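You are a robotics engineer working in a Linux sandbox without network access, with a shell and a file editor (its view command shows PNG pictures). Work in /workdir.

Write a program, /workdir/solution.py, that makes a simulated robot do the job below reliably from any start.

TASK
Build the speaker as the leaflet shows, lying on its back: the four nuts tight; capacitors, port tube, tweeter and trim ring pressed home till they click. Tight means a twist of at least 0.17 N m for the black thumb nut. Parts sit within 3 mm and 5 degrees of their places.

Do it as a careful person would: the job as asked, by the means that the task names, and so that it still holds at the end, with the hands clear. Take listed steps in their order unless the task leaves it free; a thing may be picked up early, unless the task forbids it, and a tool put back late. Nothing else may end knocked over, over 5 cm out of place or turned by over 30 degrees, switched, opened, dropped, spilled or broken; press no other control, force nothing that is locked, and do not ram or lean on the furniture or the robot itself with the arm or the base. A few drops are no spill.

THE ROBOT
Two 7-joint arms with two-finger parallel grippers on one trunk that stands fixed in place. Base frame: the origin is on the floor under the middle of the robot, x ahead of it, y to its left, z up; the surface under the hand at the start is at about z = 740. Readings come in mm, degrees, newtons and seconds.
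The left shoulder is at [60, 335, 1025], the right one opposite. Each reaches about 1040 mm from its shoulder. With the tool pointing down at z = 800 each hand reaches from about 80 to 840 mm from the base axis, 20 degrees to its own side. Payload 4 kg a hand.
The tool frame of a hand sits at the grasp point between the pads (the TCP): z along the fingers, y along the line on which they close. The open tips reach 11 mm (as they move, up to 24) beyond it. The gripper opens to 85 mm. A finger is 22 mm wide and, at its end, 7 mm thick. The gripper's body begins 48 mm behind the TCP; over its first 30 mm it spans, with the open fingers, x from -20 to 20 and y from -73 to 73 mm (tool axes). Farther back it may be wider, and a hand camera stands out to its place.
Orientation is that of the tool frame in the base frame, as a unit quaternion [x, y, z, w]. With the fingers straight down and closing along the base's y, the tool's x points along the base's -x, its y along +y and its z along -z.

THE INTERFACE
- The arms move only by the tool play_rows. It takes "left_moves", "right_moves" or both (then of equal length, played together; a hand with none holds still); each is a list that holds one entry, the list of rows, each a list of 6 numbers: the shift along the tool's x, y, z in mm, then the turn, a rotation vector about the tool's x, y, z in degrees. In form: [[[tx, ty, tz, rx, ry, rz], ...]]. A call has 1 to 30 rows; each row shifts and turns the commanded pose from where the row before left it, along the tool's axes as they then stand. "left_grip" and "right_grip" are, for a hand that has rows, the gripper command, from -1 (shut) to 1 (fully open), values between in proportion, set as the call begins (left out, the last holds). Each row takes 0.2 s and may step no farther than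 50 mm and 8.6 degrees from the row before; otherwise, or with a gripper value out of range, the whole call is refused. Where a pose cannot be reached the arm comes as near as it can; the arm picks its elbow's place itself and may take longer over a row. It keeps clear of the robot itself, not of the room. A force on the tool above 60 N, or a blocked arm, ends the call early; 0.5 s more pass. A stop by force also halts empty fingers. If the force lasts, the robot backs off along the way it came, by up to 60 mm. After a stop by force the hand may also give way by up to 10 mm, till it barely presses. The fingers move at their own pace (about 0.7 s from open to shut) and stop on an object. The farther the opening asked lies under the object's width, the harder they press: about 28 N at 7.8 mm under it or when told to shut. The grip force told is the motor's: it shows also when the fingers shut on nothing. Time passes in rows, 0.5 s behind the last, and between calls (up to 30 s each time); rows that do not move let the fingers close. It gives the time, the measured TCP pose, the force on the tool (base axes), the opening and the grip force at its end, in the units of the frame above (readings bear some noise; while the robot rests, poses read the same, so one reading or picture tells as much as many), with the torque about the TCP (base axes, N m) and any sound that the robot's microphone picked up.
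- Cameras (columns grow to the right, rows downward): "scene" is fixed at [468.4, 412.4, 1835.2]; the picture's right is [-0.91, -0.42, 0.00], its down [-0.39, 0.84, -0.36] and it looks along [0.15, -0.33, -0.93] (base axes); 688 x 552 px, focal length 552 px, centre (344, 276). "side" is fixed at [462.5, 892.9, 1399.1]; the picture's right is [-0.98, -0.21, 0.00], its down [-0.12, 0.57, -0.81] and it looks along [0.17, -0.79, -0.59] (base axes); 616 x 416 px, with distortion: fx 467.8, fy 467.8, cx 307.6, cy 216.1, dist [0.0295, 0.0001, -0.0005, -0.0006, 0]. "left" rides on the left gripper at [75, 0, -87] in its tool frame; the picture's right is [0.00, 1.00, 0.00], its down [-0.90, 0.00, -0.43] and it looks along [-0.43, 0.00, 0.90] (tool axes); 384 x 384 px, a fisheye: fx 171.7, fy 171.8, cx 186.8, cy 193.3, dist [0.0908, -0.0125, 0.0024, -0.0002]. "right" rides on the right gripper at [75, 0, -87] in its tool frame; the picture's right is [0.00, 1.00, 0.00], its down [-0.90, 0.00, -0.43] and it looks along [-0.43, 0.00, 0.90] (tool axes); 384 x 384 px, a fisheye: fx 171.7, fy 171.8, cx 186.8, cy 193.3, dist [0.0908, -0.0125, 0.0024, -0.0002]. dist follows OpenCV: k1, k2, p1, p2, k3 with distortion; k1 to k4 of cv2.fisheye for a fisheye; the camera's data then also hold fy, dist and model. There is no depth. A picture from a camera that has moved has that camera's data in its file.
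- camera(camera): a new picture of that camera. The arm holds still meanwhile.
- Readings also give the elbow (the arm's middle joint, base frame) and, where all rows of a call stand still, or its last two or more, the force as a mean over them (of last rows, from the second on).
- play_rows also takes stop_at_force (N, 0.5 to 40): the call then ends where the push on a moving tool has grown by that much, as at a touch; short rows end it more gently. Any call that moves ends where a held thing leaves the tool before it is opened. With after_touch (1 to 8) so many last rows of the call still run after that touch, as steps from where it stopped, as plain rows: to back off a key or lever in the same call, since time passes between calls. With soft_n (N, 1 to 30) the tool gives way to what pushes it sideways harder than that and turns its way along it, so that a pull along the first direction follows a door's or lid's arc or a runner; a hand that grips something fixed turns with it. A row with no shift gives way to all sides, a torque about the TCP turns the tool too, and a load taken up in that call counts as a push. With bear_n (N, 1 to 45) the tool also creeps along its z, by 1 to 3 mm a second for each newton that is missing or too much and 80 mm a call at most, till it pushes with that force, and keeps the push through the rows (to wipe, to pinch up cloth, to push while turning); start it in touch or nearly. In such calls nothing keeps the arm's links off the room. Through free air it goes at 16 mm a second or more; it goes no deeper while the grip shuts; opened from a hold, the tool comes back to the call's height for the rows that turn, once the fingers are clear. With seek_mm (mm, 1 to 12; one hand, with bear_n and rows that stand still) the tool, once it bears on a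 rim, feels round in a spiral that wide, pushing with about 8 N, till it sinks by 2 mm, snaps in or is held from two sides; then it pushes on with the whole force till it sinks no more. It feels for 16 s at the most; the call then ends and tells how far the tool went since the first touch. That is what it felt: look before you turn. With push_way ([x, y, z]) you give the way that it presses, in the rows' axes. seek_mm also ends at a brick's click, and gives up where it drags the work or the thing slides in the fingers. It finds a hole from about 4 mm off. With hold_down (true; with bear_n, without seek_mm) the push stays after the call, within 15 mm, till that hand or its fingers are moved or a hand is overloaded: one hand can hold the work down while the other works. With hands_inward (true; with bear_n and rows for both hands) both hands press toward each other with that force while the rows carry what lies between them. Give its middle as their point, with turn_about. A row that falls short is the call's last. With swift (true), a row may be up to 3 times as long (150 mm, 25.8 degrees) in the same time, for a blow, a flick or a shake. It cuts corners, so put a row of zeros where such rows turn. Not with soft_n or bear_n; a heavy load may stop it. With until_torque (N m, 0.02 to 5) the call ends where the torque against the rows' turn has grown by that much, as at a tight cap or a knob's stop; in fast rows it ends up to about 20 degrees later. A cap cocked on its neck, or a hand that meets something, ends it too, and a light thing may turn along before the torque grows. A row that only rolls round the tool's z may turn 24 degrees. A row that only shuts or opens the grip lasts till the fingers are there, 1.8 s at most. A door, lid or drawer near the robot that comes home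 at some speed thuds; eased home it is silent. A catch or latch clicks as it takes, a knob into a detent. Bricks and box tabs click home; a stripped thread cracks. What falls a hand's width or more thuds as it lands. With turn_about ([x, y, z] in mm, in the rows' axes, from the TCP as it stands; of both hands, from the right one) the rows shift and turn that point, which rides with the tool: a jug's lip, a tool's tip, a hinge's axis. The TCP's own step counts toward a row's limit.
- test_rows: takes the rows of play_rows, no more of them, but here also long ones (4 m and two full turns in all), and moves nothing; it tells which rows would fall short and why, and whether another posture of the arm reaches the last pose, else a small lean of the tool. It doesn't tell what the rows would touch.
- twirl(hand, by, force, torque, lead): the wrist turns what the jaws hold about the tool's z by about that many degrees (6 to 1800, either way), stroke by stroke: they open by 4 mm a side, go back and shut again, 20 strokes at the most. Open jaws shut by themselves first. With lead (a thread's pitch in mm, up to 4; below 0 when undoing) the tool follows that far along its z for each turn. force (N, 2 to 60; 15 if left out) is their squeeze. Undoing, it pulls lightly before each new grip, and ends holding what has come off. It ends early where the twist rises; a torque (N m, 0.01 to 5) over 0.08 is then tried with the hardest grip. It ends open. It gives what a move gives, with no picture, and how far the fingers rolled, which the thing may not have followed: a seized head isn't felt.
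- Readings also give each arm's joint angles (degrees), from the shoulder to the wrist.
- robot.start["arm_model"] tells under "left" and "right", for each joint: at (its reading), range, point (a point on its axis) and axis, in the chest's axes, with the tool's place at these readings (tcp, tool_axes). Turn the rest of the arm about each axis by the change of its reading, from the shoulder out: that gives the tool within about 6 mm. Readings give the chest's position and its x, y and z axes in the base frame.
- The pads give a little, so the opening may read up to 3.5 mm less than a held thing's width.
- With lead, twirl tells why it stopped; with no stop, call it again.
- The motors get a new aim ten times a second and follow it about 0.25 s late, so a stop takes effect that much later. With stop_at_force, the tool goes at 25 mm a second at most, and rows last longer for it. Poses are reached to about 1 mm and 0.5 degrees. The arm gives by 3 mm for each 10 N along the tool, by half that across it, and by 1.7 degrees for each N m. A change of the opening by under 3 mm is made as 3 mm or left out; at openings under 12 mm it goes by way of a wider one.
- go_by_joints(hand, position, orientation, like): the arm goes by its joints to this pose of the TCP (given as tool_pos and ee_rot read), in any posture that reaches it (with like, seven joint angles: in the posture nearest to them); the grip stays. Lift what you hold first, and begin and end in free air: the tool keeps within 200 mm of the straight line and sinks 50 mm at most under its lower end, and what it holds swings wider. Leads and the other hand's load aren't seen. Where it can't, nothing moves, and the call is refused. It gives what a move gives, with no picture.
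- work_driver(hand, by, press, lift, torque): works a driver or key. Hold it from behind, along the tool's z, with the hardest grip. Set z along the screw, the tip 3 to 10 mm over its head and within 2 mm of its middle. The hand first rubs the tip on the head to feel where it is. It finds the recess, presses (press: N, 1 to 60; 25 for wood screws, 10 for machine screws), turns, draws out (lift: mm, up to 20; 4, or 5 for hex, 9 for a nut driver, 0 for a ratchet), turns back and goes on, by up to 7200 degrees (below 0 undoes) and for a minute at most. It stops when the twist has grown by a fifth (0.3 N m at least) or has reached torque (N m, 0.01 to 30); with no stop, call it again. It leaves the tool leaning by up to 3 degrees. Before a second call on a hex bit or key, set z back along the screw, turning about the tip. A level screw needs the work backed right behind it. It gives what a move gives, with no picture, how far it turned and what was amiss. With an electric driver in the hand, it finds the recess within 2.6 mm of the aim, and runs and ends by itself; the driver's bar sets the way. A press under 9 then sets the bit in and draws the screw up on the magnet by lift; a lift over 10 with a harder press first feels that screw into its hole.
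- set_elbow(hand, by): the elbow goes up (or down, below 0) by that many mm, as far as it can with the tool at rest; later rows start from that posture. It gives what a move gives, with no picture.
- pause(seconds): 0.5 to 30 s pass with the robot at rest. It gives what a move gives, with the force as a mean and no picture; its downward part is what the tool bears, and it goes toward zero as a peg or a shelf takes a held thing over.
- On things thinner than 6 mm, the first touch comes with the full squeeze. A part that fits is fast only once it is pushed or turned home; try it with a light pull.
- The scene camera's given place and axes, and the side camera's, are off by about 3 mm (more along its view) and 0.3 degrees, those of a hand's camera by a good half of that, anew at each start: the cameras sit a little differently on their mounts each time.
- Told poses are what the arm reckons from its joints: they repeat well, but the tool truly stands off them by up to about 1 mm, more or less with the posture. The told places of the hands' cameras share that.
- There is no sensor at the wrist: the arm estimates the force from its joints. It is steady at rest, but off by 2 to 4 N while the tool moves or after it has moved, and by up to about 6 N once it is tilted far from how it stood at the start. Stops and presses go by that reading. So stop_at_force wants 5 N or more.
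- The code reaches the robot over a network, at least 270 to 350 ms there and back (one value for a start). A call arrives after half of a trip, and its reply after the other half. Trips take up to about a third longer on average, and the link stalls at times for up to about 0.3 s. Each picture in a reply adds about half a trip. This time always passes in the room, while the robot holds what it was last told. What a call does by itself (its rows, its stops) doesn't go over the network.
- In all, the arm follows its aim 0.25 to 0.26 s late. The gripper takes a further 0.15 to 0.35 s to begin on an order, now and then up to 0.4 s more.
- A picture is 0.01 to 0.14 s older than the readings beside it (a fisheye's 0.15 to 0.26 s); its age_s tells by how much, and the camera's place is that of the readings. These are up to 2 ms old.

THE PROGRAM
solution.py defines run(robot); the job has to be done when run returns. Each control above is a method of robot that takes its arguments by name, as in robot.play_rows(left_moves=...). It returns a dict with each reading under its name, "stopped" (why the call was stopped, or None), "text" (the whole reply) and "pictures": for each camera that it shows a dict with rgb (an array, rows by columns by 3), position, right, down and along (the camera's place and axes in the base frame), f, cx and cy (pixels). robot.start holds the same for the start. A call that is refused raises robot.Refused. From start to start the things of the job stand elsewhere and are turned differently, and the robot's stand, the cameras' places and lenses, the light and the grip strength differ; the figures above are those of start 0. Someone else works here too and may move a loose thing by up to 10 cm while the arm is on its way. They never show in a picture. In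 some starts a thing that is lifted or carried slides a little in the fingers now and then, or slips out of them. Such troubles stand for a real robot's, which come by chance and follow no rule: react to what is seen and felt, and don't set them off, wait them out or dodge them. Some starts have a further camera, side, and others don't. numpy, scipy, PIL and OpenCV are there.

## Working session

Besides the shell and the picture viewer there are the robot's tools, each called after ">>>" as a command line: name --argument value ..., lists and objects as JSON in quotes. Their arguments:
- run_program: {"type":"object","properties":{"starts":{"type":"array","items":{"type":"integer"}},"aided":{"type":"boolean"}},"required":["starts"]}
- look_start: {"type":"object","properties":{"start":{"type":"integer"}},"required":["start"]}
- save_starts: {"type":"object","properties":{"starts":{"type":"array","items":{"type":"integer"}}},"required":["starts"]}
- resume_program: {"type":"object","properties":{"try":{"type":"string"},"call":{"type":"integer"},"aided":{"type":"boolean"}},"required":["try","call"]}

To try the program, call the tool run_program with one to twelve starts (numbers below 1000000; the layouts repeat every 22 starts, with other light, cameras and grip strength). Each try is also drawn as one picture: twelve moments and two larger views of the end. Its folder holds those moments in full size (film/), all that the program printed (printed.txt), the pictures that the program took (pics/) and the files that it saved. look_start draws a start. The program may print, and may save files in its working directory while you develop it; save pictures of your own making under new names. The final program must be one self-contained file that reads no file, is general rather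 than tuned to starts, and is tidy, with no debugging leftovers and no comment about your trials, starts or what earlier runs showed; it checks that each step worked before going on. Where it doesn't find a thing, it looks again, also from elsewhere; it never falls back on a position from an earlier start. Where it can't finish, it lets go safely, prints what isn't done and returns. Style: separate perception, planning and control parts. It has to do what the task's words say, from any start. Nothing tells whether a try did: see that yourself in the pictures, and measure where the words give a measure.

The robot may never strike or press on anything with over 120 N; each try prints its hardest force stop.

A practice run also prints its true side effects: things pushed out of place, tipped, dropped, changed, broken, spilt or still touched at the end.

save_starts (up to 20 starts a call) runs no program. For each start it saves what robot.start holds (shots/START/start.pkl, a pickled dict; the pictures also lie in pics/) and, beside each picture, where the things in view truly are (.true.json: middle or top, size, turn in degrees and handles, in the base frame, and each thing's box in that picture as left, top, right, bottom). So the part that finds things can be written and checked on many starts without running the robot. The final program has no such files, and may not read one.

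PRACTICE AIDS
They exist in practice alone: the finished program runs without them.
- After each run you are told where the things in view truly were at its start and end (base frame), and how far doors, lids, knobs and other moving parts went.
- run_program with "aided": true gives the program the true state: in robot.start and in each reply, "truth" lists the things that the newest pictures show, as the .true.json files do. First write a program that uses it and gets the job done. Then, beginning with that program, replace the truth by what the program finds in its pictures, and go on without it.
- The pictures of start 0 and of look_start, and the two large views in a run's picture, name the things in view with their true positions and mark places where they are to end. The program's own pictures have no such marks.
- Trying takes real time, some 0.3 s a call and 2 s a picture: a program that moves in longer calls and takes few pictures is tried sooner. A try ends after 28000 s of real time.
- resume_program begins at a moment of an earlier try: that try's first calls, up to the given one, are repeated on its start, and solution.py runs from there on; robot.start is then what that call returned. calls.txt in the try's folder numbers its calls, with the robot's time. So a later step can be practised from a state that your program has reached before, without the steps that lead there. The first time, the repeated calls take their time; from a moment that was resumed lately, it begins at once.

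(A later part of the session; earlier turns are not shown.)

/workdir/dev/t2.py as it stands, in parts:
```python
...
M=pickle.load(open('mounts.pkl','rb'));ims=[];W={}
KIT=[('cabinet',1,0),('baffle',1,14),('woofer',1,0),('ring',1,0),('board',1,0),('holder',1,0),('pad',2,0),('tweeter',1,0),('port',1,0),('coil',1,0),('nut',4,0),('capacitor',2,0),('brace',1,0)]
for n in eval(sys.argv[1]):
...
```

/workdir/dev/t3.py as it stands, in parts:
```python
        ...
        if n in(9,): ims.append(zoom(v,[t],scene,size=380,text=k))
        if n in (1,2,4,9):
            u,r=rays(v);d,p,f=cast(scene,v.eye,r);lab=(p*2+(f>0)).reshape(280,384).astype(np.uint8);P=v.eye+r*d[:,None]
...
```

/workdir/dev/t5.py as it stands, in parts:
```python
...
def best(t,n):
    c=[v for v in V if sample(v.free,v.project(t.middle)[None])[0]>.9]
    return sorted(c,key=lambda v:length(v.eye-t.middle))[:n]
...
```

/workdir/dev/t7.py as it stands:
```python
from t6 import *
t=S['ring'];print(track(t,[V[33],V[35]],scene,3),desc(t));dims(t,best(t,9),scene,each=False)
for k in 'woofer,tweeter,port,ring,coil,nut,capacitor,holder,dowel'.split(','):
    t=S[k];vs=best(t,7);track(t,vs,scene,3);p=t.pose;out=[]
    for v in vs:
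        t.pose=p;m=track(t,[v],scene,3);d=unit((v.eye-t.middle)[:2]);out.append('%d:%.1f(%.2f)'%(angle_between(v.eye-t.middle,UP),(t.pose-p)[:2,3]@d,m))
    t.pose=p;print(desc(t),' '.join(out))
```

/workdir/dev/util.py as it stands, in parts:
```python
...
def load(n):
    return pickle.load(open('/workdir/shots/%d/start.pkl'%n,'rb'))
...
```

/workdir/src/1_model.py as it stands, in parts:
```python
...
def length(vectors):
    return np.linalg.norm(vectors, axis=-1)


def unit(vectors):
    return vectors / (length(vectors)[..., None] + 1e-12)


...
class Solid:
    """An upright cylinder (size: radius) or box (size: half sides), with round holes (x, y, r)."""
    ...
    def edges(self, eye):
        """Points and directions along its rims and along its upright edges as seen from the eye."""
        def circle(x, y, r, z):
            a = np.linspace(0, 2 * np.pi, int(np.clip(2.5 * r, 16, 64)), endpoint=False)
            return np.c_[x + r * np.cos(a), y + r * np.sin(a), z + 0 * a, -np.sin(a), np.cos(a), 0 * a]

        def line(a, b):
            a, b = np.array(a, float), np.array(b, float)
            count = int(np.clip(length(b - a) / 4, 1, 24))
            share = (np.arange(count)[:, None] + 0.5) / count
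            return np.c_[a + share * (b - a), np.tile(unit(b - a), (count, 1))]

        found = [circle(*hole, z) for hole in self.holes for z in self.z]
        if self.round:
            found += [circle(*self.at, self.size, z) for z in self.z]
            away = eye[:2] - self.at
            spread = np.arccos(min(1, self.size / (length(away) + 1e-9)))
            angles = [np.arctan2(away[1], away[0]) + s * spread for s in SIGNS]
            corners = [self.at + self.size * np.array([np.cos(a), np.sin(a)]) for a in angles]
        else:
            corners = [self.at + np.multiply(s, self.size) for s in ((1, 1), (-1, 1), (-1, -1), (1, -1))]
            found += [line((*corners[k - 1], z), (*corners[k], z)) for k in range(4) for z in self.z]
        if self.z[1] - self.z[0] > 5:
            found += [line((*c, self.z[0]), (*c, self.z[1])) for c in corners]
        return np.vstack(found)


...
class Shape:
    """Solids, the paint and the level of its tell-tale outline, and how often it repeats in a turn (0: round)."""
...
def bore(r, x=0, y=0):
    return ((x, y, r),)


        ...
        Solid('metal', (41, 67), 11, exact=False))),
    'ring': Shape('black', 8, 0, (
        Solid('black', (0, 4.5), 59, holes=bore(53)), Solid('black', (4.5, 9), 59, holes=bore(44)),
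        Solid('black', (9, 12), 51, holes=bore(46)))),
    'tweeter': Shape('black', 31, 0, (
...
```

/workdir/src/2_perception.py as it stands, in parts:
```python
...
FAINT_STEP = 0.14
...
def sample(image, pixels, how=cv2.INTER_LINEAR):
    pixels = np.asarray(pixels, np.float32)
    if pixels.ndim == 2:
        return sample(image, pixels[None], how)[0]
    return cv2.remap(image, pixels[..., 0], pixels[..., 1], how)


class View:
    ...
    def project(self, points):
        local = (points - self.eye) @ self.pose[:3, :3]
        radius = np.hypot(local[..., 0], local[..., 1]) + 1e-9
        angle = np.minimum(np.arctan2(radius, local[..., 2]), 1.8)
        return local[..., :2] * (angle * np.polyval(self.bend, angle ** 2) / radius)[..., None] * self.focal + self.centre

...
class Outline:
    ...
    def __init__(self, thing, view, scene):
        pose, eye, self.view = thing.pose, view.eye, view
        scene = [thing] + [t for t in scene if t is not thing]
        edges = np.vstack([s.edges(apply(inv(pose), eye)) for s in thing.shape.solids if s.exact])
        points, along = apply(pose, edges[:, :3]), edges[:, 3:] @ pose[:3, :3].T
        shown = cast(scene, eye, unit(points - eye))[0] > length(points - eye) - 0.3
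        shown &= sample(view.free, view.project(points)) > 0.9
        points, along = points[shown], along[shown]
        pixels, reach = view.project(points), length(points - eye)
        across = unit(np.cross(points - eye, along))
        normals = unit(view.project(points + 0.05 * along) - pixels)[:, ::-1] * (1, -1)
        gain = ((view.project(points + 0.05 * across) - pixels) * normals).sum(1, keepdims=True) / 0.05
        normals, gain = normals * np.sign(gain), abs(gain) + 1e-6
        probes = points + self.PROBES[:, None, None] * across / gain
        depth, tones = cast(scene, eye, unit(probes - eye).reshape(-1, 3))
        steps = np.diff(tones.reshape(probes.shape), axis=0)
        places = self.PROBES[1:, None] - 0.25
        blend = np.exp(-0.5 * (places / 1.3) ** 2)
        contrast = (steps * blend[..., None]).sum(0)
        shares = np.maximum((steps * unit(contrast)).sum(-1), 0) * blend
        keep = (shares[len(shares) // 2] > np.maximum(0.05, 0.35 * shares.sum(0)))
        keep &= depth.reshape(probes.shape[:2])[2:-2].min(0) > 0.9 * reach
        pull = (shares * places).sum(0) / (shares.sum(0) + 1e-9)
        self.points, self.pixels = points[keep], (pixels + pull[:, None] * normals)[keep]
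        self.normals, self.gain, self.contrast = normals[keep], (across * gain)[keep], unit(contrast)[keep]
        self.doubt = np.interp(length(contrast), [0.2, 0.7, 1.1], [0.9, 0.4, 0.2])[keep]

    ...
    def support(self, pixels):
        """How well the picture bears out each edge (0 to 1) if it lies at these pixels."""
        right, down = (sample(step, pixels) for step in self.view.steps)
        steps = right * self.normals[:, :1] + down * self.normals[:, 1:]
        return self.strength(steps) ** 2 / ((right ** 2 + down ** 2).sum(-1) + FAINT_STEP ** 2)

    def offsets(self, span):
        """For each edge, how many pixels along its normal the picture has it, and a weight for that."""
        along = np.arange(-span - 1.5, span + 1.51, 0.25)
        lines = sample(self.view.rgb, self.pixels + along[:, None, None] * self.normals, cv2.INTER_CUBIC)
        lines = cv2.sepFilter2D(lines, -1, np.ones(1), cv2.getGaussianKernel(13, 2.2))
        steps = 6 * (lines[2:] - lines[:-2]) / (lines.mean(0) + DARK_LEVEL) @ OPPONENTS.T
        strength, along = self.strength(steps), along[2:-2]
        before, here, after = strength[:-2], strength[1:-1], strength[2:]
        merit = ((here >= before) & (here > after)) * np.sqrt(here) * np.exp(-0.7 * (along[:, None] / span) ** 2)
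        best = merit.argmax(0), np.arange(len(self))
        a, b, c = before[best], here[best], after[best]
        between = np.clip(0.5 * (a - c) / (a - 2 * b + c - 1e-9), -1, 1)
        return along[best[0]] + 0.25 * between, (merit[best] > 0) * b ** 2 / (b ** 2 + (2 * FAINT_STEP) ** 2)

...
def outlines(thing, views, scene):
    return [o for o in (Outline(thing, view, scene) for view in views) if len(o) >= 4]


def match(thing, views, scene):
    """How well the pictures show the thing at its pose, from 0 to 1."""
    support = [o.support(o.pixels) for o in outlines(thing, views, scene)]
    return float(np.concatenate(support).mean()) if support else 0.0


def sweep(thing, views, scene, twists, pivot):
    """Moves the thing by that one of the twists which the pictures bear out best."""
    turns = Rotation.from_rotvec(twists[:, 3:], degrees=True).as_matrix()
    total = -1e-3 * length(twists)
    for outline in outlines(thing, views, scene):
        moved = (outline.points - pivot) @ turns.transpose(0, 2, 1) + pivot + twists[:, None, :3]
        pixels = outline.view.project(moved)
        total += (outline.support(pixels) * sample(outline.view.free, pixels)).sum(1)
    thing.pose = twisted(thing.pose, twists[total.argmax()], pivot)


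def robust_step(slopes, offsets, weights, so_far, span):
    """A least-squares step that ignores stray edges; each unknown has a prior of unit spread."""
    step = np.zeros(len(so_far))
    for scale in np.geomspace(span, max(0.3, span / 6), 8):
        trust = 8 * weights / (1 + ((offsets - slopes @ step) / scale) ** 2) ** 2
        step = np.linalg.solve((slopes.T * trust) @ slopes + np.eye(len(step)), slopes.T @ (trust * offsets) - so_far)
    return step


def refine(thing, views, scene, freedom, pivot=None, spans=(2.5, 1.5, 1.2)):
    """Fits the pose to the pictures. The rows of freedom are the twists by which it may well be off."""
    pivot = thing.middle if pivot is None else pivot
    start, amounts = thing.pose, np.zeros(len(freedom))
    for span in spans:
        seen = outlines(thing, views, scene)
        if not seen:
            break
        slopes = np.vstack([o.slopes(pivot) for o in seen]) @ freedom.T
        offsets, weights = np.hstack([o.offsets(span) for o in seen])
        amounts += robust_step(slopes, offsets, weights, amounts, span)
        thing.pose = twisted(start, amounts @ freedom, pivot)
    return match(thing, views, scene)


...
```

```bash
cd /workdir/src; python3 - <<'E'
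s=open('1_model.py').read()
s=s.replace('''        Solid('black', (0, 4.5), 59, holes=bore(53)), Solid('black', (4.5, 9), 59, holes=bore(44)),
        Solid('black', (9, 12), 51, holes=bore(46)))),''','''        Solid('black', (0, 7), 61.2, holes=bore(53)), Solid('black', (4, 8), 57, holes=bore(44.2)),
        Solid('black', (8, 11), 51, holes=bore(47)))),''').replace("'ring': Shape('black', 8,","'ring': Shape('black', 6.5,")
s=s.replace("return np.c_[x + r * np.cos(a), y + r * np.sin(a), z + 0 * a, -np.sin(a), np.cos(a), 0 * a]","return np.c_[x + r * np.cos(a), y + r * np.sin(a), z + 0 * a, r * a[1] * np.c_[-np.sin(a), np.cos(a), 0 * a]]")
s=s.replace("np.tile(unit(b - a), (count, 1))]","np.tile((b - a) / count, (count, 1))]").replace("Points and directions along its rims and along its upright edges as seen from the eye.","Short pieces (middle, extent) of its rims and of its upright edges as seen from the eye.")
open('1_model.py','w').write(s)
s=open('2_perception.py').read()
s=s.replace("        normals = unit(view.project(points + 0.05 * along) - pixels)[:, ::-1] * (1, -1)\n","        extents = (view.project(points + 0.01 * along) - pixels) / 0.01\n        normals = unit(extents)[:, ::-1] * (1, -1)\n")
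s=s.replace("        self.doubt = np.interp(","        self.weights = np.minimum(length(extents) / 2, 1)[keep]\n        self.doubt = np.interp(")
s=s.replace("(merit[best] > 0) * b ** 2 / (b ** 2 + (2 * FAINT_STEP) ** 2)","self.weights * clear").replace("        return along[best[0]] + 0.25","        clear = (merit[best] > 0) * b ** 2 / (b ** 2 + (2 * FAINT_STEP) ** 2)\n        return along[best[0]] + 0.25")
s=s.replace('''    support = [o.support(o.pixels) for o in outlines(thing, views, scene)]
    return float(np.concatenate(support).mean()) if support else 0.0''','''    seen = outlines(thing, views, scene)
    return sum(o.support(o.pixels) @ o.weights for o in seen) / (sum(o.weights.sum() for o in seen) + 1)''')
s=s.replace("total += (outline.support(pixels) * sample(outline.view.free, pixels)).sum(1)","total += (outline.support(pixels) * sample(outline.view.free, pixels)) @ outline.weights")
s=s.replace("trust = 8 * weights","trust = 10 * weights")
open('2_perception.py','w').write(s)
E
cd ../dev; sed -i "s/('woofer',1,0),('ring',1,0)/('ring',1,0),('woofer',1,0)/" t2.py; sed -i 's/if n in (1,2,4,9):/if 0:/' t3.py;  python3 t7.py | grep -E 'ring|dr,'; python3 t2.py 1,2,3,4,5,6,9,14 | sed -n '2p;5p;7p'; python3 t3.py | head -8
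python3 - <<'E'
import pickle
s=pickle.load(open('/workdir/shots/0/start.pkl','rb'))
for side in ('left','right'):
    m=s['arm_model'][side];print(m.keys())
    for k,v in m.items(): print(k,v)
E
```

```text
0.7960789960514447 ring 817.8 -225.3 740.0 yaw 0.0 tilt 0.0
    (0, 0, 61.2, 7) n 351 dr,dz,dx,dy [-1.13  3.62  0.    0.  ]
    (0, 0, 44.2, 4) n 297 dr,dz,dx,dy [ 1.43 -0.29  0.    0.  ]
    (0, 0, 44.2, 8) n 126 dr,dz,dx,dy [1.67 1.1  0.   0.  ]
    (0, 0, 61.2, 0) n 116 dr,dz,dx,dy [-1.07 -0.08  0.    0.  ]
    (0, 0, 47, 11) n 22 dr,dz,dx,dy [-0.14 -0.99  0.    0.  ]
ring 818.8 -225.1 740.0 yaw 0.0 tilt 0.0 4:0.7(0.80) 4:-0.2(0.78) 17:0.7(0.65) 50:-0.9(0.77) 48:0.7(0.79) 52:0.8(0.79) 21:0.1(0.84)
2 9.1s cabinet 0.66/0.50 0.22/0.21 | baffle 0.55/1.02 0.15/0.39 | ring 0.86/1.37 0.50/1.05 | woofer 0.78/1.15 0.49/1.17 | board 0.62/1.10 0.08/0.40 | holder 0.77/0.69 0.33/0.51 | pad 0.68/0.89 0.26/0.89 | tweeter 0.89/1.26 0.29/0.85 | port 0.71/1.12 0.40/0.79 | coil 0.59/1.19 0.38/0.93 | nut 0.80/0.86 0.41/0.71 | capacitor 0.69/0.50 0.10/0.48 | brace 0.72/1.28 0.22/1.01 e0.9
5 10.5s cabinet 0.66/0.59 0.18/0.41 | baffle 0.54/1.01 0.22/0.25 | ring 0.83/1.40 0.73/1.39 | woofer 0.79/1.35 0.51/1.17 | board 0.66/1.07 0.04/0.40 | holder 0.77/0.67 0.59/0.51 | pad 0.70/0.95 0.26/0.66 | tweeter 0.89/1.17 0.32/1.03 | port 0.81/1.38 0.41/0.80 | coil 0.57/1.21 0.32/0.93 | nut 0.76/0.92 0.40/0.78 | capacitor 0.59/0.59 0.22/0.37 | brace 0.75/1.25 0.19/1.01 e1.7
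9 9.5s cabinet 0.72/0.55 0.15/0.39 | baffle 0.54/1.04 0.22/0.24 | ring 0.74/1.40 0.77/1.03 | woofer 0.76/1.36 0.62/0.90 | board 0.63/0.93 0.08/0.37 | holder 0.76/0.67 0.23/0.49 | pad 0.71/0.84 0.25/0.77 | tweeter 0.85/1.12 0.34/0.86 | port 0.77/1.28 0.49/0.77 | coil 0.56/1.25 0.34/0.91 | nut 0.71/0.93 0.36/0.77 | capacitor 0.58/0.52 0.39/0.36 | brace 0.69/1.28 0.29/1.03 e0.8
1 baff 0.57 [-0.1 -0.5] -0.0 | woof 0.84 [0.6 0. ] 0.0 | nut 0.79 [-0.1  0.9] 0.0 | boar 0.74 [ 0.3 -1.4] -0.2 | coil 0.70 [ 0.5 -0.6] 0.0 | pad 0.61 [ 0.3 -0.4] -0.1 | brac 0.60 [ 0.6 -1. ] -0.2 | dowe 0.54 [-0.3 -0.5] 0.0 | capa 0.68 [ 0.4 -0.4] 0.0
2 baff 0.58 [ 0.1 -0.4] -0.0 | woof 0.71 [ 1.4 -0.6] 0.0 | nut 0.80 [0.5 0.2] 0.0 | boar 0.75 [ 0.7 -1.7] 0.2 | coil 0.70 [ 0.5 -0.3] 0.0 | pad 0.63 [ 0.6 -0.2] 0.2 | brac 0.57 [ 0.7 -0.2] 0.1 | dowe 0.61 [-0.3  0.2] 0.0 | capa 0.64 [-0.3 -0.3] 0.0
3 baff 0.53 [-0.2  0.1] -0.2 | woof 0.87 [0.6 0.6] 0.0 | nut 0.81 [-0.1  0.5] 0.0 | boar 0.77 [0.6 0.5] -0.1 | coil 0.72 [-0.2  0.5] 0.0 | pad 0.68 [0.2 0.5] 0.3 | brac 0.57 [0.1 0.7] -0.7 | dowe 0.69 [1.1 0.9] 0.0 | capa 0.62 [-0.4  1.1] 0.0
4 baff 0.52 [-0.1 -0.4] 0.3 | woof 0.84 [ 0.6 -0.8] 0.0 | nut 0.84 [-0.   0.7] 0.0 | boar 0.73 [ 0.1 -0.4] 0.5 | coil 0.72 [ 0.1 -0.1] 0.0 | pad 0.66 [-0.4  0.6] 0.5 | brac 0.60 [-1.4  0.5] -0.2 | dowe 0.66 [-0.3  0.8] 0.0 | capa 0.59 [-0.3  0.5] 0.0
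5 baff 0.57 [-0.1  1.4] 0.0 | woof 0.78 [1.  1.1] 0.0 | nut 0.80 [0.1 1.4] 0.0 | boar 0.75 [-0.6  1.3] -0.0 | coil 0.75 [-1.5  1.4] 0.0 | pad 0.64 [-0.6  1.9] -0.1 | brac 0.64 [-0.6  1.1] -0.2 | dowe 0.70 [-1.6  1.1] 0.0 | capa 0.68 [-0.9  1.5] 0.0
6 baff 0.56 [0.  0.1] -0.5 | woof 0.76 [ 1.3 -0.4] 0.0 | nut 0.79 [0.5 1. ] 0.0 | boar 0.70 [0.8 0.3] 0.5 | coil 0.63 [0.9 0.6] 0.0 | pad 0.57 [0.4 1.4] -0.0 | brac 0.53 [1.7 0.9] -0.6 | dowe 0.50 [-0.1  1.5] 0.0 | capa 0.60 [0.3 1.3] 0.0
9 baff 0.56 [-0.9  0.2] -0.4 | woof 0.78 [0.3 0.9] 0.0 | nut 0.81 [-0.1  1.1] 0.0 | twee 0.87 [-0.4  0.4] 0.0 | boar 0.71 [-0.2 -0.9] 0.5 | coil 0.75 [-1.3 -0.2] 0.0 | pad 0.61 [-0.1  0.4] 0.2 | brac 0.62 [ 0.1 -0.2] -0.4 | dowe 0.68 [-0.9  0. ] 0.0 | capa 0.63 [-0.9 -0.1] 0.0 | ring 0.72 [1.  1.7] 0.0
14 baff 0.54 [ 1.3 -0.5] 0.2 | woof 0.79 [1.1 0.1] 0.0 | nut 0.81 [1.  0.5] 0.0 | boar 0.78 [0.5 0.5] 0.3 | coil 0.70 [-0.7  0.8] 0.0 | pad 0.60 [-0.   1.5] -0.2 | brac 0.58 [0.1 1.4] -1.1 | dowe 0.66 [-0.6 -0. ] 0.0 | capa 0.63 [-0.6  1. ] 0.0
dict_keys(['at', 'range', 'point', 'axis', 'slides', 'tcp', 'tool_axes'])
at [-0.63, 12.36, -28.62, 83.07, 5.83, 86.06, 152.14]
range [[-175.0, 175.0], [-126.0, 126.0], [-175.0, 175.0], [2.0, 145.0], [-175.0, 175.0], [-117.0, 117.0], [-175.0, 175.0]]
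point [[60.0, 330.0, -128.4], [59.9, 335.4, 0.0], [104.9, 342.2, 205.5], [147.0, 337.1, 411.7], [328.0, 234.4, 398.0], [421.3, 184.9, 390.8], [421.2, 184.5, 223.3]]
axis [[0.0, 0.0, -1.0], [-0.0109, 0.9999, 0.0], [0.214, 0.0023, 0.9768], [0.4582, 0.8829, -0.1025], [0.8822, -0.4658, -0.0686], [0.4669, 0.8843, -0.0012], [-0.0004, -0.0011, -1.0]]
slides [False, False, False, False, False, False, False]
tcp [421.1, 184.4, 81.3]
tool_axes [[-1.0, -0.0004, 0.0004], [-0.0004, 1.0, -0.0011], [-0.0004, -0.0011, -1.0]]
dict_keys(['at', 'range', 'point', 'axis', 'slides', 'tcp', 'tool_axes'])
at [-14.57, 30.53, -49.16, 84.2, 23.35, 75.88, 143.73]
range [[-175.0, 175.0], [-126.0, 126.0], [-175.0, 175.0], [2.0, 145.0], [-175.0, 175.0], [-117.0, 117.0], [-175.0, 175.0]]
point [[60.0, -330.0, -128.4], [58.7, -335.2, 0.0], [160.5, -368.3, 181.2], [260.9, -390.1, 364.9], [420.8, -265.2, 316.6], [503.5, -204.2, 290.8], [503.5, -204.0, 123.3]]
axis [[0.0, 0.0, 1.0], [0.2516, 0.9678, 0.0], [-0.4916, 0.1278, -0.8614], [-0.4662, 0.7968, 0.3843], [-0.7814, -0.5746, 0.2434], [-0.5925, 0.8056, 0.0], [-0.0004, -0.0003, 1.0]]
slides [False, False, False, False, False, False, False]
tcp [503.5, -204.0, -18.7]
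tool_axes [[-1.0, -0.001, -0.0004], [-0.001, 1.0, 0.0003], [0.0004, 0.0003, -1.0]]
```

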